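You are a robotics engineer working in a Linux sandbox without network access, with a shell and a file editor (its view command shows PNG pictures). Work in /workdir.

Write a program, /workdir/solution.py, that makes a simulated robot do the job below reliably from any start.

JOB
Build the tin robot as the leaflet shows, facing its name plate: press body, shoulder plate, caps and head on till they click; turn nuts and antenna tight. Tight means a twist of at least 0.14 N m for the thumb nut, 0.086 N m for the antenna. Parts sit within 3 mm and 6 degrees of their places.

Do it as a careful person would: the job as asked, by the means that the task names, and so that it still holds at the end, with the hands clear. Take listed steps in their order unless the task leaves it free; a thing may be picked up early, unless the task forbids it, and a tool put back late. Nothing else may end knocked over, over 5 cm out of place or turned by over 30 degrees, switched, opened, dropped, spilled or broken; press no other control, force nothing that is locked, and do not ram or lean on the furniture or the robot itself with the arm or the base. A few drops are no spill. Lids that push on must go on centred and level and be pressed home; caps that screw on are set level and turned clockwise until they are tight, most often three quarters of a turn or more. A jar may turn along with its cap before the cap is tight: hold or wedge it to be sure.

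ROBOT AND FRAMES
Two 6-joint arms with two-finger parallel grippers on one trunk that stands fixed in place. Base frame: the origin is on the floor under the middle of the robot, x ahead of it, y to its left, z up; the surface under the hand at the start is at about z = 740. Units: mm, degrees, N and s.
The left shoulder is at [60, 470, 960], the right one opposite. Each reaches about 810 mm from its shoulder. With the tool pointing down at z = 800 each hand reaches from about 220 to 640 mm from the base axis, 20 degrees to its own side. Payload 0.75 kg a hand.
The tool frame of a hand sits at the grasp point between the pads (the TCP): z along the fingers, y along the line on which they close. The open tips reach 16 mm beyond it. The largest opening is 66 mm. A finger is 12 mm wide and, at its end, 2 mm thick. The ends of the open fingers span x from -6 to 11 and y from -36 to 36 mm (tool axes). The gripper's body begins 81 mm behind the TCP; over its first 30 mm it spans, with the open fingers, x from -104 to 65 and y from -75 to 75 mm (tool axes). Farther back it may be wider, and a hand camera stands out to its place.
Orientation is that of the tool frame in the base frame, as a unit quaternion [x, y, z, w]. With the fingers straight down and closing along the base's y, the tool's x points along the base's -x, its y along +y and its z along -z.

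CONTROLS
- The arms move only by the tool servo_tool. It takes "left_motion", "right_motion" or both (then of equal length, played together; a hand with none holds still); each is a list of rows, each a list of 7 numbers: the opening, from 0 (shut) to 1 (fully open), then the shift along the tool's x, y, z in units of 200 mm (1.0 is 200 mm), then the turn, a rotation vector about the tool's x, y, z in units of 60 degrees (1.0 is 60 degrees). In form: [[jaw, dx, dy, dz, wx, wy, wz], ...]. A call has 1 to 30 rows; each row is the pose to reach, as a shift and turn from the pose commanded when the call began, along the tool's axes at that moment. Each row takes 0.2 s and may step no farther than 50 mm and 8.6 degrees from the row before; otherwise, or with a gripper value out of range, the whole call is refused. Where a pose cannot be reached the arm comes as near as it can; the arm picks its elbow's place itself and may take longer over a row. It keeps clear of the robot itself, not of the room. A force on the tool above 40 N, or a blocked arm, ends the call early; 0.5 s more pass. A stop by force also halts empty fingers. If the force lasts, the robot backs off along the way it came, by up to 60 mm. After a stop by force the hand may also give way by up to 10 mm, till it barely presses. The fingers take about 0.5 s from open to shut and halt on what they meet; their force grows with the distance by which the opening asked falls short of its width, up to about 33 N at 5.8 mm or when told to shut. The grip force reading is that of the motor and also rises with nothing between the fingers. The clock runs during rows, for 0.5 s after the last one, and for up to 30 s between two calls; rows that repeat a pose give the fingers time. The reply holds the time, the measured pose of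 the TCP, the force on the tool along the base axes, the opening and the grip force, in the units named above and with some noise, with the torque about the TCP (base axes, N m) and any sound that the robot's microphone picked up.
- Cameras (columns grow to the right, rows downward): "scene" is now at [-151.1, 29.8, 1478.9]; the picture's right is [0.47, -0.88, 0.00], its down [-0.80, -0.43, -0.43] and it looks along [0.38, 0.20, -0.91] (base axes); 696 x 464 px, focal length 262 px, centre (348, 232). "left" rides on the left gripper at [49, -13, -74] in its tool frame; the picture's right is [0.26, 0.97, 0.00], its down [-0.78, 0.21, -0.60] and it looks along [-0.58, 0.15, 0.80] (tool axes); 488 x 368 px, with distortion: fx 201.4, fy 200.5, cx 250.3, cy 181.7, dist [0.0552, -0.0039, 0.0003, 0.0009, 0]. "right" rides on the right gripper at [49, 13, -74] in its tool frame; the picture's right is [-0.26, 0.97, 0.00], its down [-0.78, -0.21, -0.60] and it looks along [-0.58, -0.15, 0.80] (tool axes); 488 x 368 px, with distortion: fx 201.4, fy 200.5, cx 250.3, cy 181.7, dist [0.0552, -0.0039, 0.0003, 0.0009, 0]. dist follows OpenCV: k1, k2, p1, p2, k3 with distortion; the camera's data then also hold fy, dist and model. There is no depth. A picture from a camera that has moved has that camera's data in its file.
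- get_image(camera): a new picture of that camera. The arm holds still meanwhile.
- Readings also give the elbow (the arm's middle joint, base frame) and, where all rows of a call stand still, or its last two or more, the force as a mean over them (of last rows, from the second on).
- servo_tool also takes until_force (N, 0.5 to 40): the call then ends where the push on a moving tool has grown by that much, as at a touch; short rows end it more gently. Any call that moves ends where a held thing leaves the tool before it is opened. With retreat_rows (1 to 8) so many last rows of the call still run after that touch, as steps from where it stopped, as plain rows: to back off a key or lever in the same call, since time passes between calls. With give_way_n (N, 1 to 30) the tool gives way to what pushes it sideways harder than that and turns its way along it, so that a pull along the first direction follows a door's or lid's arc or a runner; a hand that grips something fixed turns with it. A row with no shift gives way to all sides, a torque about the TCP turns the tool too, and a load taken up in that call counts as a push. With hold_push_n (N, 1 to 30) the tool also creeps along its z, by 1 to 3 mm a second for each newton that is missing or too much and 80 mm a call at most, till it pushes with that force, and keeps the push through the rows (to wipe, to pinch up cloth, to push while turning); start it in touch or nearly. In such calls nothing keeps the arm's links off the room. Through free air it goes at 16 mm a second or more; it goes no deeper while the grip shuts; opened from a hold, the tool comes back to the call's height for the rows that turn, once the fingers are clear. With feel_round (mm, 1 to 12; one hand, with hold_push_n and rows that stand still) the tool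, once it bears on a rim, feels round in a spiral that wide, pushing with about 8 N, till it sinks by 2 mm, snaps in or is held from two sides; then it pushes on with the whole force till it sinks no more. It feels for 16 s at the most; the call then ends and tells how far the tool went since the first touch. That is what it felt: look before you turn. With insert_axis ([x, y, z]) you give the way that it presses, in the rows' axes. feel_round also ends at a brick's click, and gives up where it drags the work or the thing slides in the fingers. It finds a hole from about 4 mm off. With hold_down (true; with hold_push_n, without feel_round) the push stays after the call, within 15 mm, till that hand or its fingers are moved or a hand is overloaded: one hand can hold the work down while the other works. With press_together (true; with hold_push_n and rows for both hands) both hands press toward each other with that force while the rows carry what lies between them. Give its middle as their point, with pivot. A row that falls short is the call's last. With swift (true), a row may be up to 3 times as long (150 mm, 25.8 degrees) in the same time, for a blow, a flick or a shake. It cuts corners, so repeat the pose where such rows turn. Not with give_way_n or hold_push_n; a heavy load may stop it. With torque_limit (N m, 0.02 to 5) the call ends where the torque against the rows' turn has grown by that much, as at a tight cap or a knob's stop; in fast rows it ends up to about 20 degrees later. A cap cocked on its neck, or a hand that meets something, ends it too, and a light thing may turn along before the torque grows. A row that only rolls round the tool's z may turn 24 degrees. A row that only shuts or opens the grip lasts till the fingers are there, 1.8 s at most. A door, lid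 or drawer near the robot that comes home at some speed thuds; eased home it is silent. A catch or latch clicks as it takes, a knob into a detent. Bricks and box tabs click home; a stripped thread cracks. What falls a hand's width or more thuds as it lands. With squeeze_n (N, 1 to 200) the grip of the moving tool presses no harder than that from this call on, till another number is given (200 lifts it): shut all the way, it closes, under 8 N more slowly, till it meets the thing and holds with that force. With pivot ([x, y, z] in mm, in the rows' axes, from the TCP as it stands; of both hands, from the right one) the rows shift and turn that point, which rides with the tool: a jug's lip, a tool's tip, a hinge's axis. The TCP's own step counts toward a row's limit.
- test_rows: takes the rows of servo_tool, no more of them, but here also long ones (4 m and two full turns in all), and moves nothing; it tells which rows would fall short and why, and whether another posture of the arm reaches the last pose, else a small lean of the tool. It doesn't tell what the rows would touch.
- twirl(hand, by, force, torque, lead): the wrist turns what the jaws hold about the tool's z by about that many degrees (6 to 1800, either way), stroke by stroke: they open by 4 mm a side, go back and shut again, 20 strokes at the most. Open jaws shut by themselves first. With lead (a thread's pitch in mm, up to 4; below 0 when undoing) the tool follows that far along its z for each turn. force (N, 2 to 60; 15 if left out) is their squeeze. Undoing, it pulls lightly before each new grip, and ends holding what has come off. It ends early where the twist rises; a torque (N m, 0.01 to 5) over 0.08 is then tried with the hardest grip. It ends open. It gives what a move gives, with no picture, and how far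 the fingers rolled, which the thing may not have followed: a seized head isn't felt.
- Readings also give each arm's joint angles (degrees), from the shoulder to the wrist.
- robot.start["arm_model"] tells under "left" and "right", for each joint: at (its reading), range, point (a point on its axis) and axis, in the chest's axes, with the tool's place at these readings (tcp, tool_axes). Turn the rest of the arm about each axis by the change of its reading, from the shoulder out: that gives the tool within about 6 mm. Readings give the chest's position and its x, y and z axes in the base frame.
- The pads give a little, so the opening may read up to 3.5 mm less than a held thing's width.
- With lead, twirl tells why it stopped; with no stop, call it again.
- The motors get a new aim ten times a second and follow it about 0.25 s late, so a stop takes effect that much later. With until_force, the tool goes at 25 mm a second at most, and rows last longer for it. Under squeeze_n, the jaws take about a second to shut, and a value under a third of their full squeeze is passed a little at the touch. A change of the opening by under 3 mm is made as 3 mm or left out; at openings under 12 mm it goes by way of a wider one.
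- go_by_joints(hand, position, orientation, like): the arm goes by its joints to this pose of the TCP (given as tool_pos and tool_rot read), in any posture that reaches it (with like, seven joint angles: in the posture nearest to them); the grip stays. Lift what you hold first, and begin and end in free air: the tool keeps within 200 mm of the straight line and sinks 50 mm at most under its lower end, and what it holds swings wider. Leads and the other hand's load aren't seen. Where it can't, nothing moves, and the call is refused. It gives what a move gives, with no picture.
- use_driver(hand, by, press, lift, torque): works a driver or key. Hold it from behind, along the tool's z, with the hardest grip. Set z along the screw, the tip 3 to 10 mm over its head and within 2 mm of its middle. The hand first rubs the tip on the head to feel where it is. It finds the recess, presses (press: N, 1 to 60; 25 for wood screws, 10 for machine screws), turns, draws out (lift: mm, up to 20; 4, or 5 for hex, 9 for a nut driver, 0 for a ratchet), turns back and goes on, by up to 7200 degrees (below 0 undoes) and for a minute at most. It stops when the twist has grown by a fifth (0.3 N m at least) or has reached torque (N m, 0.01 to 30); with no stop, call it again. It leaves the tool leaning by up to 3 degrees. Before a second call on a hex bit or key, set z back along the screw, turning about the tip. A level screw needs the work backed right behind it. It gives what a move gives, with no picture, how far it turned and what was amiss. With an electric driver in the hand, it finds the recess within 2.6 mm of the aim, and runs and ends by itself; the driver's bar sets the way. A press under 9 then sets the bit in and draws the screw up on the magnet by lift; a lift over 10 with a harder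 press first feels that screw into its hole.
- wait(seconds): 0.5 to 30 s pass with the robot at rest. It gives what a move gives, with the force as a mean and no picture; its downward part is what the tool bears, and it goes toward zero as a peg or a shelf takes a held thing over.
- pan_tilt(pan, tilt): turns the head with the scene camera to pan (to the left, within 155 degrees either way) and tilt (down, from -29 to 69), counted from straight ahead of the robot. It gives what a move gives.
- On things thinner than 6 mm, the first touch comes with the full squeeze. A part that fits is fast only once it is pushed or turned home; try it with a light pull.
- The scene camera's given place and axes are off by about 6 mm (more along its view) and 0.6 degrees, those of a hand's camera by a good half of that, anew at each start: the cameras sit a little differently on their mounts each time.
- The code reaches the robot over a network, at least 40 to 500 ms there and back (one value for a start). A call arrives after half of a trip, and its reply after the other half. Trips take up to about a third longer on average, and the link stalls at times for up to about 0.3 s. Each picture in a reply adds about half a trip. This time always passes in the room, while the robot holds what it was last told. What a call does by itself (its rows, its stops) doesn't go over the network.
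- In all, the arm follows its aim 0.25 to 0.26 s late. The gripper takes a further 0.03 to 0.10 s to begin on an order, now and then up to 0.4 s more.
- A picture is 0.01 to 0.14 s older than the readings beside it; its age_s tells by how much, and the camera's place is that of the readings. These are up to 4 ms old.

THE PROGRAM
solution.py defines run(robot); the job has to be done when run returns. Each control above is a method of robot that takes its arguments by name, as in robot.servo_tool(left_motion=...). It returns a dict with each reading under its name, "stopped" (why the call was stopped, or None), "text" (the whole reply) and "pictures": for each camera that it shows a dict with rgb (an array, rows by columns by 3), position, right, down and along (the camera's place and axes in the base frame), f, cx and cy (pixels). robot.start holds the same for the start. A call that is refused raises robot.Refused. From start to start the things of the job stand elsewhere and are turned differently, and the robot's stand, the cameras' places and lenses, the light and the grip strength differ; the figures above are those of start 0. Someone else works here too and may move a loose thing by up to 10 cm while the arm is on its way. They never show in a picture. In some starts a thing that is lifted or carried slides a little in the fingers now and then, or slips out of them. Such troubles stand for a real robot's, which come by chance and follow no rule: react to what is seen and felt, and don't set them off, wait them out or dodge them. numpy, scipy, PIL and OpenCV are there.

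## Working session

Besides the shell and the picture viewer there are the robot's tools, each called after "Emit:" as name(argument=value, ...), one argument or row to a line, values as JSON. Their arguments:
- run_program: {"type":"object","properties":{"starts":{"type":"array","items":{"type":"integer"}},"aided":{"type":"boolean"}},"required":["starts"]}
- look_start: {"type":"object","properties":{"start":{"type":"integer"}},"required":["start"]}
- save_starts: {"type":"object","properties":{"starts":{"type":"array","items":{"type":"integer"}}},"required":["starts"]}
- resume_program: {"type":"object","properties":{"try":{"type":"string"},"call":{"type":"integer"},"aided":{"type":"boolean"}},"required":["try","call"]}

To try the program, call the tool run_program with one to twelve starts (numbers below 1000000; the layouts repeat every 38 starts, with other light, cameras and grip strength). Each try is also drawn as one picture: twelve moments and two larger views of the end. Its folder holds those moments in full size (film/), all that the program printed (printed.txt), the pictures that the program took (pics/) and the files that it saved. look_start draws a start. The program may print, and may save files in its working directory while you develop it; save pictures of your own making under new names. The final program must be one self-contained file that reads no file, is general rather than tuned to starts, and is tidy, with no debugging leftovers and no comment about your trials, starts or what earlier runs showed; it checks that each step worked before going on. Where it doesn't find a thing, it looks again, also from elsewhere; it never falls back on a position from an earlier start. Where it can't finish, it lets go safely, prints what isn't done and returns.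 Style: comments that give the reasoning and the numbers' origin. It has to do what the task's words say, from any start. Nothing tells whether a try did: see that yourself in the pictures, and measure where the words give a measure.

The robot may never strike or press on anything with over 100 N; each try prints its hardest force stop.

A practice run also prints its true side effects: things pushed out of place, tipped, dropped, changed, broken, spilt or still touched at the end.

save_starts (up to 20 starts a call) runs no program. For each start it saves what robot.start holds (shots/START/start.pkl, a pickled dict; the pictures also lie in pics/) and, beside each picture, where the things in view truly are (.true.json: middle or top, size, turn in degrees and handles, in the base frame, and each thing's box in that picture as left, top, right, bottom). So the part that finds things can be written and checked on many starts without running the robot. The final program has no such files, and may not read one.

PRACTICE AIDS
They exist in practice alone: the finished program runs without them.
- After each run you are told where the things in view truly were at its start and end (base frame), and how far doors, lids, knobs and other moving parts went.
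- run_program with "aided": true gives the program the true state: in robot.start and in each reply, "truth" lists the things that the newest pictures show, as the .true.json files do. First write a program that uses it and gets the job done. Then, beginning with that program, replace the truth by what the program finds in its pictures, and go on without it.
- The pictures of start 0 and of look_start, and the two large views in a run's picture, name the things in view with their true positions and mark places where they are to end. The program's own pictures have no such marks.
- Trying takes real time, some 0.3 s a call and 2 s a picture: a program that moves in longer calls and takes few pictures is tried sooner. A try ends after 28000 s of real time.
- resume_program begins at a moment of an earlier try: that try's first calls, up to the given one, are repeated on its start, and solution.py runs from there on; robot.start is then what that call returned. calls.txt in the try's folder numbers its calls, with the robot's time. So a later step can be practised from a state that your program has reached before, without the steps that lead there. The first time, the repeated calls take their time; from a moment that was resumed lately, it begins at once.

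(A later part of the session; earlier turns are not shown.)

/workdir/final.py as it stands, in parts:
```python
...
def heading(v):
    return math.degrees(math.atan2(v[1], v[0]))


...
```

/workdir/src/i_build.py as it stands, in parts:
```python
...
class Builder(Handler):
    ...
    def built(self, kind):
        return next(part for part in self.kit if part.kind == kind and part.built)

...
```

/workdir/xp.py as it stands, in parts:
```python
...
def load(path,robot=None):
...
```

```bash
cd /workdir; cat > t.py <<'E'
from xp import *
for n in (539,546,566,589,616):
    sc=load('067_start72/ck_%d.pkl'%n)
    st=[t for t in sc.truth if t['name']=='robot stand']
    print(n,[(t['name'],t['centre'],t['tilt'],t['yaw'],t['foot_top_z']) for t in sc.truth if 'key' in t['name'] or 'stand' in t['name']], 'belief stand',sc.built('stand').T[:3,3].round(1),heading(sc.built('stand').T[:3,0]))
E
python t.py; awk '/^#56[1-6] /,/^#567/' runs/067_start72/log.txt | grep -v "joint\|chest\|head pan\|elbow" | head -80; cat src/h_handle.py | sed -n 1,448p
```

```text
539 [('robot stand', [440.0, 138.0, 790.0], 0, 97.0, [740.0, 840.0]), ('winding key', [427.0, 173.0, 869.0], 3, 97.0, [848.0, 890.0])] belief stand [441.5 140.7 739.9] 97.20415696571023
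546 [('robot stand', [440.0, 138.0, 790.0], 0, 97.0, [740.0, 840.0]), ('winding key', [427.0, 173.0, 869.0], 3, 97.0, [848.0, 890.0])] belief stand [440.8 140.6 739.9] 96.83320758535393
566 [('robot stand', [440.0, 138.0, 790.0], 0, 97.0, [740.0, 840.0]), ('winding key', [425.0, 174.0, 869.0], 3, 99.0, [848.0, 890.0])] belief stand [441.2 140.8 739.9] 96.84269128141551
589 [('robot stand', [440.0, 138.0, 790.0], 0, 97.0, [740.0, 840.0]), ('winding key', [467.0, 261.0, 742.0], 90, 118.0, [740.0, 745.0])] belief stand [441.2 140.7 739.9] 96.85101429136374
616 [('robot stand', [440.0, 138.0, 790.0], 0, 97.0, [740.0, 840.0]), ('winding key', [467.0, 261.0, 742.0], 90, 118.0, [740.0, 745.0])] belief stand [441.3 140.3 739.9] 96.89564942558421
#561 get_image {'camera': 'right'} real 2.4

#562 servo_tool {'left_motion': 1} real 5.1
time_s: 1286.8
left_tool_pos: [455.7, 146.0, 908.0]
left_tool_rot: [0.778, -0.627, 0.005, 0.024]
left_contact_force: [1.4, -1.5, 2.6]
left_mean force: [-0.11, -0.43, 3.84]
left_ft_torque: [-0.01, 0.12, -0.05]
left_opening: 13.8
left_gripper_force: 0.1
right_tool_pos: [366.0, 78.2, 908.7]
right_tool_rot: [-0.298, 0.816, 0.203, 0.453]
right_contact_force: [1.1, 3.3, -2.4]
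right_mean force: [1.46, 3.34, -2.04]
right_ft_torque: [0.02, 0.04, -0.03]
right_opening: 66.0
right_gripper_force: 0.0
#563 servo_tool {'left_motion': 5} real 2.5
time_s: 1288.8
left_tool_pos: [456.2, 147.4, 966.8]
left_tool_rot: [0.777, -0.629, 0.009, 0.025]
left_contact_force: [-1.0, -0.8, -3.6]
left_ft_torque: [-0.08, -0.08, 0.03]
left_opening: 13.8
left_gripper_force: 0.0
right_tool_pos: [365.9, 78.2, 908.9]
right_tool_rot: [-0.298, 0.816, 0.203, 0.453]
right_contact_force: [1.6, 2.9, -2.0]
right_ft_torque: [0.05, 0.0, 0.01]
right_opening: 66.0
right_gripper_force: 0.1
#564 get_image {'camera': 'left'} real 0.9

#565 get_image {'camera': 'right'} real 1.0

#566 servo_tool {'right_motion': 21} real 6.2
time_s: 1296.4
left_tool_pos: [457.1, 147.5, 969.9]
left_tool_rot: [0.777, -0.629, 0.012, 0.025]
left_contact_force: [0.1, -1.4, -1.9]
left_ft_torque: [-0.04, -0.01, 0.02]
left_opening: 13.8
left_gripper_force: 0.1
right_tool_pos: [375.2, -415.0, 1080.2]
right_tool_rot: [0.76, 0.646, 0.056, 0.035]
right_contact_force: [4.3, 1.3, 0.8]
right_ft_torque: [0.01, -0.06, 0.01]
right_opening: 66.0
right_gripper_force: 0.1
#567 get_image {'camera': 'scene'} real 0.9


# ---------------------------------------------------------------------------
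# Picking parts up and setting them down, till the left hand holds one as it is to go on.
# ---------------------------------------------------------------------------

PAD = np.array([3.0, 0.0, 12.2])    # The middle of the pads in the tool's axes, 4 mm from the fingertips.
STEEPEST = 56                       # With more lean than this, the cameras come down to the table.


class Grip:
    """Two faces to take a part by. A grip that isn't `final` only serves to move or turn the part.

    A `flat` grip is for a thin part that has fallen over: the fingertips' corners take it by its edges.
    With it, the part has to be let go `short` of its place, as the fingers are in the way."""

    def __init__(self, centre, axis, width, final=True, room=22.0, pad=PAD, flat=False, short=0.0):
        self.centre, self.axis, self.width, self.final = np.array(centre, float), axis, width, final
        self.room, self.pad, self.flat, self.short = room, pad, flat, short


ON_AXIS = PAD * [0, 1, 1]           # What is to be twirled has to sit on the wrist's axis.
GRIPS = {
    # A rod slips out of the narrow fingertips when the stand is slid, so it is taken 16 mm deeper, and aslant.
    'stand': [Grip((s * 22, 6, 41), X, 5.6, room=14, pad=PAD - 16 * Z) for s in BOTH],
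    'foot': [Grip((0, 0, 9), Y, 56.4), Grip((0, 0, 9), X, 31.4, False)],
    'leg': [Grip((0, 0, 36), X, 24), Grip((0, 0, 41), X, 24, False, pad=PAD + 1.5 * Z)],
    'hip': [Grip((0, 0, 9.8), Y, 45.1, room=12), Grip((0, 0, 2.5), Y, 56, False)],
    'nut': [Grip((0, 0, 8.5), X, 19.4, pad=ON_AXIS)],
    # The body lies on its only side that is narrow enough for the fingers, so it is turned by a side wall.
    'body': [Grip((0, 0, 62), Y, 56)] + [Grip((x, y, z), X, 4, False, 18) for y, z, x in product((-12, 12), (66, 6), (-38, 38))],
    'motor': [Grip((0, 0, 30), X, 35.2), Grip((0, 0, 30), Y, 25.3), Grip((0, 0, 17), X, 35.2, False),
              Grip((0, 0, 17), Y, 25.3, False)],
    # Held at the outer end of its wing, the key leaves room for a hand that leans over the body.
    'key': [Grip((2, 0, 4), Y, 3.8), Grip((6, 0, 9), Y, 3.8), Grip((0, 0, 10), X, 25.4, room=14, flat=True, short=11.5)],
    'panel': [Grip((0, 0, 30), Y, 3.8), Grip((0, 0, 29), X, 55.8, flat=True)],
    'shoulder': [Grip((0, 0, 29), Y, 11.8), Grip((0, 0, 29), X, 11.8)],
    'arm': [Grip((0, 0, 8.5), X, 20.8), Grip((0, -30, 8), X, 14.3, False)],
    'cap': [Grip((0, 0, 6.5), X, 21)],
    'ring': [Grip((0, 0, 6), X, 29.8)],
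    # The pads have to cover the head's round ears, or they slide off them.
    # Lying, it can also be taken by its top and bottom, above its rod.
    'head': [Grip((0, 0, 28), Y, 41.6), Grip((0, 0, 20.3), X, 53.8, False, pad=PAD - 5 * Z)]
    + [Grip((*spot, 18.5), Z, 37, False) for spot in ((0, 11), (0, -11), (12, 0), (-12, 0))],
    'crown': [Grip((0, 0, 6), X, 31.4), Grip((0, 0, 3.5), X, 31.4, False)],
    'antenna': [Grip((0, 0, 8.5), X, 17.4, pad=ON_AXIS)],
}


class Grasp:
    """A grip with a direction for the hand; H is the tool's pose in the part's frame.

    The hand is spun about the part's z, skewed off the faces, and tilted about the line that it shuts on.
    A slewed grasp is also turned off the faces about the direction `up`; it only serves to fetch a far part nearer."""

    def __init__(self, grip, spin, tilt, skew=0, slew=0, up=Z, room=None):
        self.grip, self.spin, self.tilt, self.skew, self.slew = grip, spin, tilt, skew, slew
        pole = X if grip.axis is Z else Z
        self.across = turn(pole, spin)[:3, :3] @ grip.axis
        axes = turn(up, slew)[:3, :3] @ np.c_[np.cross(self.across, -pole), self.across, -pole]
        self.H = pose(grip.centre, axes) @ turn(X, skew) @ turn(Y, tilt) @ shift(*-grip.pad)
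        self.gape = min(grip.width / math.cos(slew * RAD) + (room or grip.room) + 0.3 * abs(slew), Arm.FULL)


@cache
def grasps(kind):
    spins = range(0, 360, ROUND if REPEAT.get(kind) == ROUND or kind == 'stand' else 180)
    # What stands in the rack can't be turned, but has some play in its slot; a skew gives 20 mm more reach.
    skews = (0, -6, 6) if kind in RACKED else (0,)
    tilts = [*range(-170, 181, 10), -55, -45, 45, 55]
    options = (Grasp(grip, spin, tilt, skew) for grip in GRIPS[kind] for spin in spins for tilt in tilts for skew in skews
               if not grip.flat or abs(tilt) >= 40 and not skew)

    def fits(grasp):
        balls = moved(grasp.H, hand_balls(grasp.gape))
        return SHAPES[kind].gaps(balls[:, :3], balls[:, 3]).min() >= 0

    return list(filter(fits, options))


class Handler(Finder):
    BACK = 45.0     # The hand looks from this far before a grasp, and leaves by as much.

    def tool_for(self, P, grasp):
        """The tool's pose for a grasp, lifted where a fingertip would come within 1.3 mm of the table."""
        T = P @ grasp.H
        lowest = apply(T, [(x, y * grasp.grip.width / 2, 16.2) for x in (-1.3, 8.6) for y in BOTH])[:, 2].min()
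        return raised(T, np.clip(TABLE_Z + 1.3 - lowest, 0, 7 if grasp.grip.flat else 3))

    def room(self, arm, part, P, grasp, obstacles):
        """The readings for a grasp of the part at P, and the least gap on the way in; None if it can't be done."""
        T = self.tool_for(P, grasp)
        q = arm.posture(T)
        if q is None:
            return None
        way = [q] + [arm.posture(U, q, 2.0) for U in (T @ shift(0, 0, -20), T @ shift(0, 0, -self.BACK), raised(T, 30))]
        if any(p is None for p in way):
            return None
        gape = grasp.gape
        balls = np.concatenate([arm.balls(p, gape) for p in way[:3]])
        if balls[:, 2].min() < TABLE_Z + 1.5 or part.shape.gaps(apply(inv(P), balls[:, :3]), balls[:, 3]).min() < 0:
            return None
        # The fingertips may come close to the table; for this test they are lifted off it.
        balls[:, 2] = np.maximum(balls[:, 2], np.where(balls[:, 3] < 5, TABLE_Z + 12, 0))
        gap = self.gaps(arm, balls, obstacles, ()).min()
        return (q, gap) if gap > 2.5 else None

    def holds(self, arm, part, P, obstacles, options):
        """Yields those of the grasps that the arm can take the part by, with their costs; upright and near ones first."""
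        if not options:
            return
        tools = P @ np.array([g.H for g in options])
        wrists = tools[:, :3, 3] - tools[:, :3, 2] * arm.linkage.hand - arm.linkage.shoulder
        lean, span = np.degrees(np.arccos(np.clip(-tools[:, 2, 2], -1, 1))), np.linalg.norm(wrists, axis=1)
        # The camera is best on the shoulder's side of the hand, where the wrist's roll is in its middle.
        roll = np.abs(wrap(np.degrees(np.arctan2(-tools[:, 1, 0], -tools[:, 0, 0]) - np.arctan2(wrists[:, 1], wrists[:, 0]))))
        costs = lean + 0.1 * roll + 0.3 * np.maximum(span - 560, 0) + 0.2 * np.maximum(300 - span, 0)
        costs += [6 * abs(grasp.skew) + abs(grasp.slew) + 3 * GRIPS[part.kind].index(grasp.grip)
                  + 100 * grasp.grip.flat for grasp in options]
        # Chance keeps a grasp that has failed from being tried over and over.
        costs += 25 * part.misses * np.random.random(len(options))
        for k in np.argsort(costs):
            if lean[k] < STEEPEST and span[k] < 605 and abs(tools[k, 2, 1]) < 0.2:
                found = self.room(arm, part, P, options[k], obstacles)
                if found:
                    yield costs[k] + 3 * max(10 - found[1], 0), options[k]

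    def best_holds(self, arm, part, obstacles, options, count=8):
        return sorted(islice(self.holds(arm, part, part.T, obstacles, options), count), key=lambda hold: hold[0])

    def spots(self, part, arm, obstacles):
        """Free places on the table for the part: near it, and well within the left arm's reach."""
        grid = np.stack(np.meshgrid(np.arange(200, 720, 15.0), np.arange(-600, 850, 15.0)), -1).reshape(-1, 2)
        radius = np.linalg.norm(np.sort(part.shape.high - part.shape.low)[1:]) / 2
        grid = grid[self.beyond_table(grid) < -min(radius, 35) - 20]
        P, gaps = np.c_[grid, np.full(len(grid), TABLE_Z + 10)], np.full(len(grid), 30.0)
        for T, shape in obstacles:
            gaps = np.minimum(gaps, shape.gaps(apply(inv(T), P), np.full(len(P), radius)))
        reach, own = (np.linalg.norm(grid - a.linkage.shoulder[:2], axis=1) for a in (self.left, arm))
        costs = (0.15 * np.linalg.norm(grid - part.centre[:2], axis=1) - 2 * gaps + np.maximum(reach - 520, 0)
                 + 0.5 * np.maximum(320 - reach, 0) + 0.3 * np.maximum(own - 560, 0) + 0.6 * np.maximum(self.beyond_table(grid) + 90, 0))
        chosen = []
        for k in np.argsort(costs):
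            if gaps[k] > 10 and own[k] < 720 and all(np.linalg.norm(grid[k] - spot) > 35 for spot in chosen):
                chosen.append(grid[k])
                if len(chosen) == 30:
                    break
        return chosen

    def places(self, arm, part, grasp, up, spot, obstacles):
        """Yields the poses in which the arm can set the part down from this grasp, with `up` upward."""
        if grasp.H[:3, 2] @ up > -math.cos(STEEPEST * RAD):
            return
        options = []
        for yaw in range(0, 360, 20):
            P = shift(*spot) @ turn(Z, yaw) @ resting(part.shape, up)
            T = P @ grasp.H
            if np.linalg.norm(T[:3, 3] - T[:3, 2] * arm.linkage.hand - arm.linkage.shoulder) < 605:
                q = arm.posture(T)
                if q is not None:
                    options.append((abs(q[3]) + 0.3 * abs(q[5]) + 2 * max(45 - q[2], 0) + max(30 - q[4], 0), yaw, P))
        for _, _, P in sorted(options)[:10]:
            found = self.room(arm, part, P, grasp, obstacles)
            if found and found[1] > 6:
                yield P

    def next_move(self, part, finals, keep_out=(), ignored=()):
        """The arm and the grasp for the part's next move, and where to set it down (None: it stays in the hand).

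        `finals` are the grasps that the part can go on with. With `keep_out`, it only has to leave those shapes.
        Returns None if no move gains anything."""
        obstacles = self.obstacles([part, part.host, *ignored])
        if not keep_out:
            for _, grasp in self.best_holds(self.left, part, obstacles, finals):
                return self.left, grasp, None
        up, later, every = part.T[2, :3], self.obstacles([part]) + list(keep_out), grasps(part.kind)
        righting = [grasp for grasp in every if grasp.H[2, 2] < -math.cos(52 * RAD)]

        def upright(grasp, lean=40):
            # Where the hand would have to lean by over 45 degrees, the part is set down aslant and rocks upright.
            way = -grasp.H[:3, 2]
            return turn(np.cross(Z, way), angle_between(way, Z) - lean)[:3, 2] if way[2] < 0.7 else Z

        def can(arms, P, options):
            return any(next(self.holds(arm, part, P, later, options), None) for arm in arms)

        def nearer(P):
            reach, was = (np.linalg.norm((T[:3, 3] - self.left.linkage.shoulder)[:2]) for T in (P, part.T))
            return up[2] < 0.9 or bool(keep_out) or reach < was - 40 or can([self.left], P, every[::7]) and not can([self.left], part.T, every)

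        # In the order of how much a move gains: which grasps serve, which way is up then, and what must hold there.
        aims = [(righting, upright, lambda P: can([self.left], P, finals)), (righting, upright, nearer)]
        if part.kind in RACKED and up[2] < 0.9:
            aims = [(every, lambda grasp: up, lambda P: can([self.left], P, finals))]
        if up[2] < -0.5:
            # What lies upside down is first set on its side; what can't stand there, aslant on an edge, to tip upright.
            lean = 52 if len(RESTS[part.kind]) == 2 else 40
            aims.append(([g for g in every if 0.5 < g.H[2, 2] < 0.65], lambda grasp: upright(grasp, lean), lambda P: True))
        if up[2] < 0.9:
            aims.append((every, lambda grasp: up, lambda P: can(self.arms, P, righting)))
        slewed = (Grasp(g.grip, g.spin, g.tilt, 0, slew, up) for g in every for slew in (0, -15, 15, -30, 30, -45, 45)
                  if abs(g.across @ up) < 0.1 and g.H[:3, 2] @ up < -0.5 and (part.kind not in RACKED or not slew) and part.host is None)
        aims.append((slewed, lambda grasp: up, lambda P: can(self.arms, P, righting)))
        for options, upward, serves in aims:
            options = list(options)
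            picks = [(cost, arm, grasp) for arm in self.arms for cost, grasp in self.best_holds(arm, part, obstacles, options)]
            # A hand that leans reaches farther, so such grasps are tried too, after the best.
            picks += [(cost + 100, arm, grasp) for arm in self.arms for cost, grasp in
                      self.best_holds(arm, part, obstacles, [g for g in options if abs(g.tilt) >= 30], 4)]
            spots = {arm: self.spots(part, arm, later) for arm in {pick[1] for pick in picks}}
            for first, last in ((0, 4), (4, 30)):
                for _, arm, grasp in sorted(picks, key=lambda pick: pick[0]):
                    for spot in spots[arm][first:last]:
                        tries = 1 if REPEAT.get(part.kind) == ROUND and upward(grasp) is Z else 5
                        for P in islice(self.places(arm, part, grasp, upward(grasp), spot, later), tries):
                            if serves(settled(part.shape, P)):
                                return arm, grasp, P
        return None

    def sight(self, arm, part, search):
        """Measures a loose part from where the hand is."""
        self.belief.loosen(part.guess, [1, 1, 0, 0, 0, 1.5] if part.host is None else np.full(6, 0.3))
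        together = [part] + [other for other in self.parts if other.root is part.root and other is not part]
        if self.look([arm], together, reaches=(8, 4, 2), search=search)[part] < FOUND + 0.1:
            if part.built and part.host:
                raise Trouble('the %s is not seen in its place' % part.kind)
            self.seek(arm, part)
        part.doubted = False

    def close_on(self, arm, part, grasp):
        """Grips the part. Returns False, with the hand still empty, if the part isn't where it was."""
        planned, grip = part.T, grasp.grip
        self.park(arm.other)
        self.travel(arm, arm.posture(self.tool_for(planned, grasp) @ shift(0, 0, -self.BACK), None, 0.5), Arm.FULL)
        for search in (24, 0, 0):
            before = part.T
            self.sight(arm, part, search)
            T = self.tool_for(part.T, grasp)
            if np.linalg.norm(part.centre - apply(planned, part.shape.centre)) > 25:
                part.misses = 0         # Someone has moved it, which is not the grasp's fault.
                return False
            if not self.room(arm, part, part.T, grasp, self.obstacles([part, part.host])):
                return False
            change = to_step(inv(before) @ part.T)
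            if np.linalg.norm(change[:3]) < 3 and np.linalg.norm(change[3:]) < 6:
                break
            arm.glide(T @ shift(0, 0, -35))
        part.ups = RESTS[part.kind]
        # On a part that lies flat, the fingertips brush the table.
        T = raised(T, -2 * grip.flat)
        arm.land(T @ shift(0, 0, -30), T, 5, grasp.gape, not grip.flat)
        miss = to_step(inv(T) @ arm.T)
        note('  grasp miss', miss, arm.force, arm.bias)
        if miss[2] < -4 - grip.flat:
            arm.glide(T @ shift(0, 0, -self.BACK))
            raise Trouble('the fingers met something on the way to the %s' % part.kind)
        arm.grip(0)
        for height in (2, 4):
            # Fingers that stay too wide have caught a wider step of the part, just below the grip.
            if arm.opening > grip.width + 1.5 and not grasp.slew and not grip.flat:
                note('  too wide', arm.opening)
                arm.grip(grasp.gape)
                arm.land(raised(T, height + 8), raised(T, height), 3)
                arm.grip(0)
        # The pads give, so the opening reads up to 3.5 mm under the width.
        if not max(grip.width - 5, 0.3) < arm.opening < (grasp.gape - 3 if grasp.slew else grip.width + 1.5):
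            width = arm.opening
            arm.grip(grasp.gape)
            arm.glide(arm.T @ shift(0, 0, -self.BACK))
            raise Trouble('the fingers shut to %.1f mm on the %s' % (width, part.kind))
        return True

    def pick(self, arm, part, grasp):
        part.misses += 1
        if not self.close_on(arm, part, grasp):
            return False
        # The shutting fingers centre the part and square it up.
        held, grip = inv(arm.T) @ part.T, grasp.grip
        middle, across = apply(held, grip.centre), held[:3, :3] @ grasp.across
        squared = turn(np.cross(across, Y), angle_between(across, Y) * (0.6 if grasp.slew and grip.width > 5 else 1))
        held = shift(middle[0], 0, middle[2]) @ squared @ shift(*-middle) @ held
        self.put(part, arm, held, [1.2, 0.3, 0.8, 1.5, 2, 1], grip.pad)
        arm.grasp, arm.stops = grasp, 0
        arm.glide(raised(arm.T, 30), step=10)
        self.gauge([arm], part)
        part.misses = 0
        return True

    def empty(self, arm):
        width = arm.grasp.grip.width
        return arm.opening < max(min(width - 6, 0.7 * width), 0.3)

    def gauge(self, viewers, part, beside=(), enough=0.62):
        """Measures how the part sits in the hand. Till `enough` of its edges are found, it tries slides and swings."""
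        arm = part.host
        if self.empty(arm):
            raise Trouble('the %s has left the fingers' % part.kind)
        if arm.grasp.slew:
            return
        for viewer in viewers:
            viewer.shoot()
        self.belief.loosen(part.guess, [0.6, 0.1, 0.6, 0.5, 1, 0.3])
        start, results = self.belief.save(), []
        slides = [(0, 0, 0)] + [(x, z, a) for a in (0, -12, 12) for x, z in ((0, 4), (4, 2), (-4, 2), (0, 8), (0, -4))]
        for x, z, angle in slides:
            self.belief.restore(start)
            if results:
                self.belief.loosen(part.guess, [2, 0.5, 2, 2, 6, 2])
                part.guess.move([x, 0, z, 0, angle, 0])
            results.append((self.fit(viewers, [part, *beside], (8, 4, 2))[part], self.belief.save()))
            if results[-1][0] > enough:
                break
            if len(results) == 1 and part in self.hidden:
                return
        found, best = max(results, key=lambda result: result[0] + 0.08 * (result is results[0]))
        self.belief.restore(best)
        note('  in hand', to_step(arm.grasp.H @ inv(arm.T) @ part.T), arm.opening)
        # Against a background of its own colour a part shows few edges, so one that was seen before is given more credit.
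        if found < (0.75 * FOUND if beside else FOUND):
            raise Trouble('the %s is not seen in the fingers' % part.kind)

    def let_go(self, arm, gape, back):
        """Opens the fingers and draws them back, or else up."""
        arm.grip(gape)
        ways = [arm.T @ shift(0, 0, -back), raised(arm.T, back), arm.T @ shift(0, 0, -back / 2)]
        arm.glide(next((T for T in ways if arm.posture(T, arm.q, 1.0) is not None), ways[-1]), step=12)

    def lowered(self, arm, P):
        """The part's pose P, turned about the upright so that the hand keeps the heading that was planned for it."""
        M = P @ arm.grasp.H @ inv(arm.T) @ arm.held.T @ inv(P)
        middle = shift(*apply(P, arm.held.shape.centre))
        return middle @ turn(Z, heading([M[0, 0] + M[1, 1], M[1, 0] - M[0, 1]])) @ inv(middle) @ P

    def feel_down(self, arm):
        """Lowers a part that sits in the fingers nobody knows how, till it keeps the soft arm from following."""
        top, part = arm.T, arm.held
        for depth in range(4, 60, 4):
            arm.glide(raised(top, -depth), step=4)
            if arm.T[2, 3] > top[2, 3] - depth + 3:
                break
        note('  felt down', depth, arm.force)
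        self.lose(part)
        self.let_go(arm, arm.opening + 20, self.BACK)

    def set_down(self, arm, P):
        part = arm.held
        self.park(arm.other)
        start = arm.posture(raised(self.lowered(arm, P) @ inv(part.T) @ arm.T, 25), None, 0.5)
        if start is None:
            raise Trouble('the %s can not be set down as it is held' % part.kind)
        self.travel(arm, start)
        try:
            self.gauge([arm], part)
        except Trouble:
            if not self.empty(arm):
                self.feel_down(arm)
            raise
        P = self.lowered(arm, P)
        T = P @ inv(part.T) @ arm.T
        # It is aimed 1 mm into the table, so that the part surely stands before the fingers open.
        arm.land(raised(T, 15), raised(T, -1), 3, free=False)
        note('  set down miss', to_step(inv(T) @ arm.T), arm.force)
        P = shift(*((part.centre - apply(P, part.shape.centre)) * [1, 1, 0])) @ P
        self.lay(part, settled(part.shape, P), 2, 3)
        self.let_go(arm, arm.grasp.gape, self.BACK)
        # What was held askew has swung in the fingers, and what can't stand has tipped over.
        if arm.grasp.slew or 0.17 < part.T[2, 2] < (1.1 if part.kind in RACKED else 0.9):
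            point = part.centre
            self.lose(part)
            self.inspect(point)
            if not part.guess:
                raise Trouble('the %s was not seen again after it was set down' % part.kind)

    def put_away(self, arm):
        """Sets down what the hand holds, with as little turning as may be."""
        part, obstacles = arm.held, self.obstacles()
        ups = sorted([Z, *RESTS[part.kind]], key=lambda up: -up @ part.T[2, :3])
        for up, spot in product(ups, self.spots(part, arm, obstacles)):
            for P in self.places(arm, part, arm.grasp, up, spot, obstacles):
                return self.set_down(arm, P)
        raise Trouble('there is no place to set the %s down' % part.kind)

    def shove(self, point, radius):
        """Pushes a thing that can't be made out or gripped with the fingertips, so that it comes to lie in the open."""
        obstacles, options = self.obstacles(), []
        for arm, yaw in product(self.arms, range(0, 360, 30)):
            frame = shift(*point[:2], TABLE_Z) @ turn(Z, yaw)
            end = apply(frame, [[30 + radius, 0, 10]])
            if arm.held or self.beyond_table(end[0]) > -40:
                continue
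            crowded = -min(shape.gaps(apply(inv(T), end), np.array([radius]))[0] for T, shape in obstacles)
            # Chance keeps a second try from being the same as the first.
            cost = 2 * crowded + 0.3 * abs(np.linalg.norm(end - arm.linkage.shoulder) - 480) + 30 * np.random.random()
            # The fingertips pass 6 mm over the table, or as far over the stand's plate.
            for height, half, pitch, lean in product((6, 21), (0, 180), (0, -20, 20, -40, 40), (0, -25, 25)):
                hand = shift(0, 0, height) @ turn(X, lean) @ downward(np.zeros(3), half, pitch) @ shift(-3.6, 0, -16.2)
                path = [frame @ shift(x, 0, z) @ hand for x, z in ((-radius - 12, 60), (-radius - 12, 0), (0, 0), (30, 0), (20, 60))]
                options.append((cost + abs(pitch) + abs(lean) + 3 * height, arm, path))
        for _, arm, path in sorted(options, key=lambda option: option[0]):
            way = [arm.posture(T) for T in path]
            if all(q is not None and np.abs(q - way[0]).max() < 50 for q in way) and all(
                    self.gaps(arm, arm.balls(q, 12), obstacles, ()).min() > 2 for q in way):
                note('shove', arm.side, point, path[3][:3, 3] - path[2][:3, 3], path[2][:3, 2:])
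                self.park(arm.other)
                self.travel(arm, way[0], 12)
                arm.glide(*path[1:], step=8)
                return

    def loose(self):
        return [part for part in self.parts if part.host is None and not part.built and part.kind != 'rack']

    def upright_grasps(self, part):
        return [g for g in grasps(part.kind) if g.grip.final and not g.tilt]

    def make_room(self, part, finals, keep_out):
        """Moves away a loose neighbour that keeps the hands from the part. Returns False if there is none."""
        others = [other for other in self.loose() if other is not part]
        move = self.next_move(part, finals, keep_out, others)
        hands_room = [(shift(*part.centre[:2], TABLE_Z), Shape(rod(360, 0, 100, BLACK)))]
        for other in others if move else []:
            if not self.room(move[0], part, part.T, move[1], [(other.T, other.shape)]):
                note('blocker', other.kind, other.centre)
                self.fetch(other, self.upright_grasps(other), [*keep_out, *hands_room], False)
                return True
        return False

    def fetch(self, part, finals, keep_out=(), may_clear=True):
        """Moves the part till the left hand holds it by a final grasp, or till it has left the shapes `keep_out`."""
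        for _ in range(8):
            stubborn = part.misses > 2 and part.host is None
            move = None if stubborn else self.next_move(part, finals, keep_out)
            if move is None:
                if may_clear and not stubborn and self.make_room(part, finals, keep_out):
                    continue
                if part.host is None:
                    self.lose(part)
                    self.shove(part.whence, part.shape.radius)
                    part.misses = 0
                raise Trouble('no hand can get at the %s' % part.kind)
            arm, grasp, place = move
            note('move', part.kind, arm.side, grasp.grip.centre, grasp.spin, grasp.tilt, grasp.slew, part.centre, place is not None and place[:3, 3])
            if self.pick(arm, part, grasp):
                if place is None:
                    return
                self.set_down(arm, place)
                if keep_out:
                    return
        raise Trouble('the %s could not be brought to hand' % part.kind)
```

```bash
cd /workdir; awk '/^#567 /,/^#586/' runs/067_start72/log.txt | grep "^#\|left_tool_pos\|left_contact\|heard\|time_s\|stopp" | paste -sd' ' | sed 's/#/\n#/g' | cut -c1-250; ls runs/067_start72/pics | awk -F_ '$1>=555 && $1<=590' | grep png | tr '\n' ' '; ls runs/067_start72/film; ls runs/067_start72/pics | tail -3
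```

```text
#567 get_image {'camera': 'scene'} real 0.9 
#568 go_by_joints {'hand': 'left', 'position': [460.50459581120504, 147.32687592670194, 991.3974966665115], 'like': [37.74765025261641, 29.797474283117666, 0.0, 60.279956179949146, 2.866009560877837, 86.06829098612201, 139.5757075130262], 'orientatio
#569 servo_tool {'left_motion': 8} real 1.9 time_s: 1301.4 left_tool_pos: [374.6, 415.8, 1080.0] left_contact_force: [4.6, -1.0, 2.8] 
#570 servo_tool {'right_motion': 10} real 2.3 time_s: 1304.5 left_tool_pos: [374.3, 416.4, 1079.8] left_contact_force: [3.7, -1.7, 1.5] 
#571 get_image {'camera': 'right'} real 1.0 
#572 servo_tool {'right_motion': 8} real 2.0 time_s: 1308.0 left_tool_pos: [374.0, 416.5, 1079.5] left_contact_force: [4.1, -0.8, 2.4] 
#573 servo_tool {'right_motion': 1} real 1.2 time_s: 1309.3 left_tool_pos: [373.8, 416.6, 1079.4] left_contact_force: [4.0, 0.0, 2.5] 
#574 servo_tool {'right_motion': 4} real 1.9 time_s: 1311.1 left_tool_pos: [373.7, 416.5, 1079.3] left_contact_force: [3.6, -0.8, 0.8] 
#575 get_image {'camera': 'right'} real 1.0 
#576 servo_tool {'right_motion': 18} real 6.5 time_s: 1317.5 left_tool_pos: [373.2, 416.7, 1079.0] left_contact_force: [3.1, -0.7, 0.9] 
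#577 get_image {'camera': 'right'} real 1.0 
#578 servo_tool {'right_motion': 8} real 3.2 time_s: 1320.9 left_tool_pos: [373.1, 416.7, 1078.7] left_contact_force: [2.0, 0.2, 1.7] 
#579 servo_tool {'right_motion': 1} real 1.3 time_s: 1322.4 left_tool_pos: [373.0, 416.7, 1078.7] left_contact_force: [2.0, -0.5, 0.9] 
#580 servo_tool {'right_motion': 4} real 1.2 time_s: 1324.1 left_tool_pos: [372.9, 416.7, 1078.6] left_contact_force: [2.6, 0.2, 1.4] 
#581 go_by_joints {'hand': 'right', 'position': [301.3644356614666, 32.05064720581309, 850.817450300275], 'like': [63.708610951062056, 44.03575910984467, 0.0, 62.33777041200183, 1.8439526504839991, 68.51013564356995, 4.5894171868254094], 'orientation
#582 servo_tool {'right_motion': 14} real 3.0 time_s: 1329.3 left_tool_pos: [372.8, 416.8, 1078.6] left_contact_force: [2.0, 0.3, 0.0] 
#583 servo_tool {'left_motion': 20} real 4.0 time_s: 1334.5 left_tool_pos: [395.2, 138.1, 935.5] left_contact_force: [-5.7, 4.9, -0.4] 
#584 servo_tool {'left_motion': 10} real 4.8 time_s: 1337.5 left_tool_pos: [302.0, 11.8, 826.7] left_contact_force: [-4.7, 6.4, 1.5] heard: thud 
#585 get_image {'camera': 'left'} real 1.0 
#586 servo_tool {'left_motion': 8} real 2.1
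556_left.png 559_left.png 560_right.png 566_left.png 567_right.png 571_left.png 572_right.png 575_left.png 576_right.png 581_left.png 587_left.png 588_scene.png 590_left.png 00_0s.png
01_85s.png
02_189s.png
03_386s.png
04_647s.png
05_875s.png
06_1074s.png
07_1371s.png
08_1660s.png
09_1847s.png
10_2042s.png
11_2253s.png
998_left.png
999_right.json
999_right.png
```

```bash
cd /workdir; cat src/b_parts.py; cat src/e_arm.py
```

```text
# ---------------------------------------------------------------------------
# The parts, as measured in close pictures. Each frame has its origin in the
# middle of the part's bottom, z up, the robot's front toward -y and its key
# side toward +x. Outlines are up to 0.8 mm under size, as the edges are bevelled.
# ---------------------------------------------------------------------------

TABLE, RED, BLUE, YELLOW, ORANGE, BLACK, STEEL, CREAM, WOOD, HOLE, FINGER = range(11)
BRASS = YELLOW      # The cameras can not tell the two apart.
TABLE_Z = 740.0
PIXEL_CENTRE = 0.5
EDGE_NOISE = 1.0
SWELL, SLIDE = 0.4, 0.15
FOUND = 0.4
FRONT, REAR, RIGHT, LEFT, UNDER = turn(X, 90), turn(X, -90), turn(Y, 90), turn(Y, -90), turn(X, 180)
BOTH = (-1, 1)


def hole(diameter, x, y, z, weight=1.0):
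    return Mark(circle(diameter / 2, 16), HOLE, shift(x, y, z), weight)


def wall(w, d, z0, z1, x, y):
    return box(w, d, z0, z1, BLUE, x, y, crease=0, outline=0)


def claw():
    a = np.array([-50, -20, 20, 60, 90, 120, 160, 200, 230]) * RAD
    outline = np.c_[np.cos(a), np.sin(a)] * 13.8 + [0, -65.4]
    return Solid([(5, outline), (11, outline)], RED, crease=0, outline=0.3)


def dome(radius, z0, z1):
    a = np.array([0, 20, 40, 60, 80]) * RAD
    return [(0, radius)] + list(zip(z0 + (z1 - z0) * np.sin(a), radius * np.cos(a)))


def finger(side):
    """A finger with its pad at y = 0, in the tool's axes: a wedge, the bulge of its hinge, and its root."""
    mirror = np.diag([1.0, side, 1, 1])

    def section(x0, x1, y0, y1):
        return np.array([[x1, y1], [x0, y1], [x0, y0], [x1, y0]])

    root = section(-23, 24, 7.3, 25.8)
    return Shape(Solid([(-55, section(-26, 23, 6.8, 31)), (16.2, section(-1.3, 8.6, 0, 1.8))], FINGER, mirror, crease=0),
                 rod(19, 12, 25.8, FINGER, at=mirror @ shift(18, 0, -49.5) @ REAR, n=20, crease=0),
                 Solid([(-85, root), (-55, root)], FINGER, mirror, crease=0, outline=0))


FINGERS = {side: finger(side) for side in BOTH}
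PALM = Shape(box(74, 150, -115, -81, FINGER), box(70, 50, -140, -81, FINGER, x=-69), box(70, 70, -220, -115, FINGER),
             box(30, 50, -100, -68, FINGER, x=50))
# The robot's own deck in the base frame, as far as test_rows reports it.
DECK = Shape(box(600, 1200, 0, 837, BLACK, x=-121))
# The leaflet leans back by 30 degrees from its foot line, which lies along y; its prop is behind it.
LEAFLET = Shape(Solid([(0, rect(230, 440) + [110, 0]), (270, rect(8, 440) + [154, 0])], CREAM))
SHAPES = {
    'stand': Shape(box(129.1, 99.2, 2.5, 14.7, BLACK, corner=2, crease=0.3),
                   *[rod(5.6, 15, 100, STEEL, s * 22, 6, n=12) for s in BOTH],
                   *[rod(4.5, 15, 24, STEEL, s * 22, -18, n=12, outline=0.5) for s in BOTH]),
    'foot': Shape(box(31.4, 56.4, 0.6, 16, RED, corner=4.7), hole(7, 0, 11.6, 16), Mark(circle(3.5, 16), HOLE, shift(0, 11.6, 0.6) @ UNDER),
                  *[Mark(rect(22, 3), STEEL, shift(0, y, 16.3)) for y in (-9, -15, -21)]),
    'leg': Shape(rod(24, 0.5, 46, STEEL, crease=1), hole(6.7, 0, 0, 46), Mark(circle(3.35, 16), HOLE, shift(0, 0, 0.5) @ UNDER)),
    'hip': Shape(box(80, 56, 0, 4.3, YELLOW, corner=1), box(69, 45.1, 4.3, 11, YELLOW),
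                 *[Mark(circle(3.35, 16), HOLE, shift(s * 22) @ face) for s in BOTH for face in (shift(0, 0, 11), UNDER)]),
    'nut': Shape(rod(19.4, 0.4, 14, BRASS), hole(6.5, 0, 0, 14), Mark(circle(3.25, 16), HOLE, shift(0, 0, 0.4) @ UNDER)),
    'body': Shape(box(80, 56, 0, 72, BLUE, corner=3, hides=False), wall(74, 50, 26, 45.4, 0, 0), wall(74, 8.5, 45, 65, 0, -20.4),
                  *[wall(78, 3.8, 0, 72, 0, s * 26) for s in BOTH], *[wall(3.8, 54, 0, 72, s * 38, 0) for s in BOTH],
                  Mark(rect(12.6, 12.6), BRASS, shift(40, 3.8, 47.5) @ RIGHT), Mark(rect(12, 12), BLACK, shift(40.2, 3.8, 47.5) @ RIGHT, 0),
                  Mark(rect(40, 13), STEEL, shift(0, -28, 13.5) @ FRONT, 0), Mark(rect(44, 27), HOLE, shift(0, -28, 46.5) @ FRONT, 0),
                  Mark(rect(72.2, 48.4), BLUE, shift(0, 0, 72), 0.5), Mark(rect(72.2, 48.4), BLUE, UNDER, 0.5)),
    'motor': Shape(box(35.2, 25.3, 0.2, 34, BRASS), Mark(np.array([[2, -6], [14.2, 0], [2, 6]]), RED, shift(0, 0, 34)),
                   Mark(rect(5.7, 5.7), HOLE, shift(17.7, 0, 18.5) @ RIGHT),
                   Mark(circle(10), STEEL, shift(-6.2, -12.8, 18.8) @ FRONT, 0), Mark(circle(5.8), RED, shift(9.3, -12.8, 11) @ FRONT, 0)),
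    'key': Shape(box(25.4, 36, -1.9, 1.9, STEEL, corner=9.4, at=FRONT), box(42, 3.6, -1.8, 1.8, STEEL, x=-33.7)),
    'panel': Shape(box(55.8, 3.8, 0, 35.2, CREAM),
                   *[Mark(rect(6.4, 6.4), colour, shift(x, -2, 8.8) @ FRONT)
                     for x, colour in ((-13.3, RED), (-4.4, YELLOW), (13.3, BLUE))]),
    'rack': Shape(box(149.8, 44, 0, 14, WOOD, corner=1), box(7.5, 13.6, 14, 26.6, WOOD, 12.2, crease=0.2, outline=0.3)),
    'shoulder': Shape(box(124, 56, 6.2, 11.8, RED, corner=5), box(72, 48, 0, 6.2, RED, outline=0.3, crease=0),
                      *[box(8, 8, 11.8, 27.6, STEEL, s * 52) for s in BOTH],
                      *[rod(5.2, 27.6, 35.4, STEEL, s * 52, n=12) for s in BOTH],
                      rod(18.5, 11.8, 21.1, STEEL), box(11.8, 11.8, 21.1, 32.8, STEEL)),
    'arm': Shape(box(20.8, 22.7, 0, 15.8, BLUE, corner=2.8), Mark(rect(8.9, 8.9), HOLE, shift(0, 0, 15.8)),
                 rod(14.3, 11.4, 54, STEEL, at=shift(0, 0, 8) @ FRONT, n=12, outline=0.4, crease=0), claw()),
    'cap': Shape(lathe(dome(10.5, 8.4, 15.8), YELLOW, crease=0), Mark(circle(3, 16), HOLE, UNDER, 0.5)),
    'ring': Shape(rod(29.8, 0.6, 10, BLACK), Mark(circle(10), BLACK, shift(0, 0, 10)), hole(19, 0, 0, 10.2, 0)),
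    'head': Shape(box(47.8, 41.6, 0, 37, BLUE, corner=4.5), rod(5.3, 37, 54.8, STEEL, n=12),
                  *[rod(13.1, 23.9, 26.9, RED, at=shift(0, 0, 20.3) @ side, n=16) for side in (LEFT, RIGHT)],
                  *[Mark(circle(5.5, 12), YELLOW, shift(s * 11, -20.8, 24) @ FRONT, 0) for s in BOTH],
                  Mark(rect(28, 7), HOLE, shift(0, -20.8, 8.5) @ FRONT, 0), Mark(rect(12.6, 12.6), HOLE, UNDER, 0.5)),
    'crown': Shape(lathe([(0, 15.7), (8.4, 15.7), (10, 13.8)], ORANGE), hole(6.1, 0, 0, 10), Mark(circle(3.05, 16), HOLE, UNDER)),
    'antenna': Shape(rod(17.4, 0.3, 13.6, STEEL), rod(2.8, 13.6, 38, STEEL, n=8, crease=0), ball(9.4, 41, RED),
                     Mark(circle(3.3, 16), HOLE, UNDER)),
}

TWINS = ('foot', 'leg', 'nut', 'arm', 'cap')
RACKED = {'key': (55, 0, 23), 'panel': (-39.5, 0, 4)}       # Where these two stand in the rack's slot.
# After how many degrees about its z a part looks the same again; ROUND parts are tried in steps of 15.
ROUND = 15
REPEAT = {'stand': 360, 'leg': ROUND, 'nut': ROUND, 'cap': ROUND, 'ring': ROUND, 'crown': ROUND, 'antenna': ROUND,
          'hip': 180, 'shoulder': 180}
ENDS_ALIKE = ('leg', 'nut', 'ring')
SWINGING = ('head', 'arm')      # Their square holes leave them some 5 degrees of play each way.
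# The directions of each part that can be upward as it lies on the table, first the one in which such a kit is
# laid out. The antenna's ball sinks by 8 degrees, and the head can also lie aslant on its rod's tip.
RESTS = {'stand': [Z], 'rack': [Z], 'foot': [Z, -Z, X, -X], 'leg': [Z, Y], 'hip': [Z, -Z], 'nut': [Z, Y],
         'body': [Y, Z, -Y, -Z, X, -X], 'motor': [Z, Y, -Y, X, -X, -Z], 'key': [Y], 'panel': [-Y, Y, Z],
         'shoulder': [Z], 'arm': [Z, -Z], 'cap': [Z, Y, -Z], 'ring': [Z, Y], 'crown': [Z, -Z, Y],
         'head': [Y, -Y, Z, X, -X] + [unit(up) for s in BOTH for up in ((0, s, -1.02), (s, 0, -1.19))],
         'antenna': [turn(X, -8)[:3, 1], Z]}


def resting(shape, up):
    """The pose of a shape on the table, with its direction `up` upward and its middle over the origin."""
    R = turn(np.cross(up, Z) if abs(up[2]) < 0.9999 else X, angle_between(up, Z))
    # The outlines of standing parts begin just above their bottoms, where the edges are bevelled.
    bottom = 0 if up[2] > 0.999 and shape.low[2] >= 0 else apply(R, shape.vertices)[:, 2].min()
    return shift(*-apply(R, shape.centre)[:2], TABLE_Z - bottom) @ R


def settled(shape, P):
    """Where a part comes to rest when it is let go at P: one that leans a little rocks upright."""
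    up = P[2, :3]
    if not 0.9 < up[2] < 0.9999:
        return P
    R = turn(np.cross(P[:3, 2], Z), angle_between(up, Z)) @ P
    return pose([*P[:2, 3], TABLE_Z], R)


# ---------------------------------------------------------------------------
# Moving an arm. Targets are true poses of the tool; the commands lead them by
# the joints' sag and friction.
# ---------------------------------------------------------------------------

class Trouble(Exception):
    """A step did not go as meant; the message says what was seen or felt."""


def floats(values):
    return np.asarray(values, float).tolist()


def finger_balls():
    """Balls (x, y, z, radius) that fill the finger on the tool's +y side, with its pad at y = 0."""
    balls = []
    for z in (15.2, 12, 8, 3, -4, -13, -24, -37, -52, -70):
        t = min((16.2 - z) / 71.2, 1)
        inner, outer = 6.8 * t, 1.8 + 29.2 * t
        r = (outer - inner) / 2
        balls += [(x, inner + r, z, r) for x in np.linspace(-1.3 - 24.7 * t + r, 8.6 + 16 * t - r, 3)]
    return np.array(balls)


FINGER_BALLS = finger_balls()
# The rail, the large camera, the small camera and the motors, each about 5 mm over size.
PALM_BALLS = np.array([(x, y, -99, 24) for x in (-16, 16) for y in (-55, -28, 0, 28, 55)]
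                      + [(-80, 0, -112, 36), (-48, 0, -128, 30), (52, -11, -84, 20), (52, 11, -84, 20),
                         (0, 0, -138, 42), (0, 0, -178, 42)], float)


def hand_balls(opening):
    finger = FINGER_BALLS + [0, opening / 2, 0, 0]
    return np.r_[finger, finger * [1, -1, 1, 1], PALM_BALLS]


def moved(T, balls):
    return np.c_[apply(T, balls[:, :3]), balls[:, 3]]


class Arm:
    ROW_SHIFT, ROW_TURN = 48.0, 8.2     # Just under what servo_tool allows a row.
    FULL, GIRTH = 66.0, 45.0            # The largest opening, and the radius of the arm's links.
    # Degrees that each joint gives for 1 N m, from the torque that is read against the joints' lag.
    GIVE = np.array([0.17, 0.135, 0.14, 0.7, 0.7, 4.0])

    def __init__(self, robot, side, belief):
        self.robot, self.side, self.belief = robot, side, belief
        self.linkage = Linkage(robot.start, side)
        self.tool = belief.add(TrueTool(self.linkage), TrueTool.SPREAD)
        self.take(robot.start)
        self.picture = Picture(robot.start['pictures'][side])
        self.told_mount = inv(self.linkage.tool(self.q)) @ self.picture.read
        self.mount = belief.add(Guess(self.told_mount), [2.5, 2.5, 4, 0.3, 0.3, 0.3])
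        self.first_axes, self.offset_sums = self.read[:3, :3], np.c_[0.25 * np.eye(3), np.zeros(3)]
        self.jaw, self.held, self.other = self.FULL, None, None
        self.bias, self.clicked, self.calls, self.stops = np.zeros(6), False, 0, 0
        self.lose_aim()

    @property
    def q(self):
        return self.tool.q

    @property
    def T(self):
        return self.tool.link()[0]

    def refine(self, q, read):
        """The joints are read to 0.1 degree, nearly 1 mm at the hand; the tool's pose tells them ten times finer."""
        T, slopes = self.linkage.slopes(q)
        q = q + np.linalg.solve(slopes.T @ slopes + 0.1 * np.eye(6), slopes.T @ to_step(inv(T) @ read))
        if self.q is not None:
            keep = np.r_[np.ones(18), np.full(6, math.exp(-np.abs(q - self.q).sum() / 150 - 0.002))]
            self.tool.value = self.tool.value * keep
            self.belief.loosen(self.tool, TrueTool.SPREAD * np.sqrt(1 - keep ** 2), keep)
        self.tool.q = q

    def take(self, reply):
        """Takes over the readings of a reply."""
        own = {key[len(self.side) + 1:]: value for key, value in reply.items() if key.startswith(self.side + '_')}
        self.read = pose(own['tool_pos'], Rotation.from_quat(own['tool_rot']).as_matrix())
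        self.refine(np.delete(own['joint angles'], 2), self.read)
        self.opening, self.grip_force = own['opening'], own['gripper_force']
        self.force = np.array(own.get('mean force', own['contact_force']), float)
        self.twist = -self.T[:3, 2] @ own['ft_torque']      # Positive where something resists a clockwise roll.

    def call(self, control, **arguments):
        try:
            reply = getattr(self.robot, control)(**arguments)
        except self.robot.Refused as refusal:
            raise Trouble('%s was refused: %s' % (control, refusal))
        self.take(reply)
        self.other.take(reply)
        self.listen(reply)
        self.stopped = reply['stopped'] or next((key for key in reply if 'out of reach' in key), None)

    def listen(self, reply):
        sounds = reply['text'].partition('heard')[2]
        if 'snap' in sounds or 'click' in sounds:
            self.clicked = self.other.clicked = True

    def shoot(self):
        """Takes a picture. The arm may have crept on since the last reply, which the camera's given place tells.

        That place and the tool's reading differ by a steady offset of about 1 mm along the base's axes. The mount
        hides it in the hand's first attitude; in others it shows, and is worked out by least squares."""
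        reply = self.robot.get_image(camera=self.side)
        self.listen(reply)
        self.picture = Picture(reply['pictures'][self.side], self.picture.table_tint)
        told = self.picture.read @ inv(self.told_mount)
        shown = np.eye(3) - told[:3, :3] @ self.first_axes.T
        self.offset_sums += shown.T @ np.c_[shown, (told - self.read)[:3, 3]]
        offset = np.linalg.solve(self.offset_sums[:, :3], self.offset_sums[:, 3])
        self.refine(self.q, shift(*-shown @ offset) @ told)
        return self.picture

    def balls(self, q=None, opening=None):
        """Balls that fill the arm; those of the fingers come first."""
        q = self.q if q is None else q
        T, _, points = self.linkage.frames(q + self.tool.value[:6])
        links = np.r_[np.linspace(points[3], points[2], 7), np.linspace(points[2], points[1], 5)[1:3]]
        return np.r_[moved(self.tool.at(q)[0], hand_balls(self.opening if opening is None else opening)),
                     np.c_[links, np.full(len(links), self.GIRTH)]]

    def posture(self, T, near=None, spare=4.0):
        """The readings for a true pose, or None. The wrist stays bent one way, clear of its dead point,
        and the elbow keeps 16 degrees of bend; `spare` degrees are left to the joints' limits."""
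        found = [q for q in self.tool.readings(T, spare) if q[4] > 4 + 2 * spare and abs(q[3]) < 110
                 and q[2] - self.linkage.kink > 8 + 2 * spare]
        return found[0] if found and (near is None or np.abs(found[0] - near).max() < 60) else None

    def line(self, poses, step, near):
        """Readings along straight lines through true poses, `step` mm apart."""
        path = [near]
        for A, B in zip([poses[0]] + poses, poses):
            span = to_step(inv(A) @ B)
            n = math.ceil(max(np.linalg.norm(span[:3]) / step, np.linalg.norm(span[3:]) / min(6, 1 + step / 3), 1))
            for k in range(1, n + 1):
                path.append(self.posture(blend(A, B, k / n), path[-1], 0.5))
                if path[-1] is None:
                    raise Trouble('a straight move is out of reach of the %s arm' % self.side)
        return path[1:]

    def command(self, q, lean):
        """The command that brings the joints to rest at q, when they come from the sides that `lean` tells."""
        sag, drag = self.linkage.sag_and_drag(q)
        return q - sag + lean * drag - self.bias

    def lose_aim(self):
        """After a call that set its own course, the command is taken to be where the arm would rest."""
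        self.lean, self.sure = np.zeros(6), False
        self.aim = self.command(self.q, self.lean)

    def regain_aim(self):
        """Rows count from the last command, which a move by the joints makes known again. In free air only."""
        T = self.linkage.tool(self.aim)
        self.call('go_by_joints', hand=self.side, position=floats(T[:3, 3]), like=floats(np.insert(self.aim, 2, 0)),
                  orientation=floats(Rotation.from_matrix(T[:3, :3]).as_quat()))
        self.sure, self.calls = not self.stopped, 0

    def split(self, aims):
        """Puts in as many commands as it takes to keep each step within the limits of a row."""
        out, last = [], self.aim
        for aim in aims:
            n = 1
            while True:
                between = np.linspace(last, aim, n + 1)
                poses = [self.linkage.tool(q) for q in between]
                steps = np.array([to_step(inv(A) @ B) for A, B in zip(poses, poses[1:])])
                excess = max(np.linalg.norm(steps[:, :3], axis=1).max() / self.ROW_SHIFT,
                             np.linalg.norm(steps[:, 3:], axis=1).max() / self.ROW_TURN)
                if excess <= 1:
                    break
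                n = max(n + 1, int(n * excess))
            out += list(between[1:])
            last = aim
        return out

    def play(self, aims, jaw=None, **options):
        """Sends rows through these commands, with the opening in mm. Any early end is a Trouble."""
        self.jaw = self.jaw if jaw is None else min(jaw, self.FULL)
        aims = self.split(aims)
        while aims:
            start = inv(self.linkage.tool(self.aim))
            steps = np.array([to_step(start @ self.linkage.tool(aim)) for aim in aims[:30]])
            # A rotation vector wraps round at 180 degrees, so a call ends before that.
            steps = steps[np.logical_and.accumulate(np.linalg.norm(steps[:, 3:], axis=1) < 170)]
            rows = np.c_[np.full(len(steps), self.jaw / self.FULL), steps / np.repeat([200, 60], 3)]
            self.call('servo_tool', **{self.side + '_motion': floats(rows)}, **options)
            self.aim, aims, self.calls = aims[len(rows) - 1], aims[len(rows):], self.calls + 1
            if self.stopped:
                self.lose_aim()
                self.stops += 1
                raise Trouble('the %s arm was stopped: %s' % (self.side, self.stopped))

    def lead(self, path, last):
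        """The commands that draw the joints along a path of readings; a joint that hardly moves keeps its lean."""
        aims = []
        for q in path:
            moving = np.abs(q - last) > 0.15
            self.lean, last = np.where(moving, np.sign(q - last), self.lean), np.where(moving, q, last)
            aims.append(self.command(q, self.lean))
        return aims

    def glide(self, *poses, step=20.0, jaw=None):
        """Moves along straight lines."""
        self.play(self.lead(self.line([self.T, *poses], step, self.q)[1:], self.q), jaw)

    def land(self, start, end, step, jaw=None, free=True):
        """Moves from `start` to `end` so that it arrives within a millimetre.

        A joint stops anywhere within its band of friction, unless it is drawn there from a known side.
        So every joint is first wound back beyond that band. A landing in free air also teaches the bias."""
        path = self.line([start, end], step, self.q)
        travel = path[-1] - path[0]
        self.lean = np.where(np.abs(travel) > [0.5, 0.1, 0.1, 0.5, 0.5, 0.5], np.sign(travel), [1, 1, 1, 1, 0, 1])
        back = self.command(path[0], -self.lean) - self.lean * np.maximum(0.3 - 0.3 * np.abs(travel), 0)
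        self.play([back, back] + [self.command(q, self.lean) for q in path[1:]], jaw)
        if free and self.sure:
            self.bias += 0.3 * np.clip(self.q - path[-1], -0.4, 0.4)

    def bend(self, force):
        """What to add to the command for the tool to push with this force (N, base axes) and in no other way."""
        T, axes, points = self.linkage.frames(self.q)
        return self.GIVE * (np.cross(axes, T[:3, 3] - points) @ force) / 1000

    def grip(self, jaw, **options):
        self.play([self.aim], jaw, **options)

    def roll(self, by, rate, **options):
        """Turns the wrist alone, clockwise by so many degrees, `rate` to a row. Returns whether it was stopped."""
        count = max(math.ceil(abs(by) / rate), 1)
        rows = [[self.jaw / self.FULL, 0, 0, 0, 0, 0, float(by * k / count / 60)] for k in range(1, count + 1)]
        self.call('servo_tool', **{self.side + '_motion': rows}, **options)
        self.aim = self.aim + [0, 0, 0, 0, 0, by * self.linkage.sign]
        if self.stopped:
            self.lose_aim()
        return bool(self.stopped)
```

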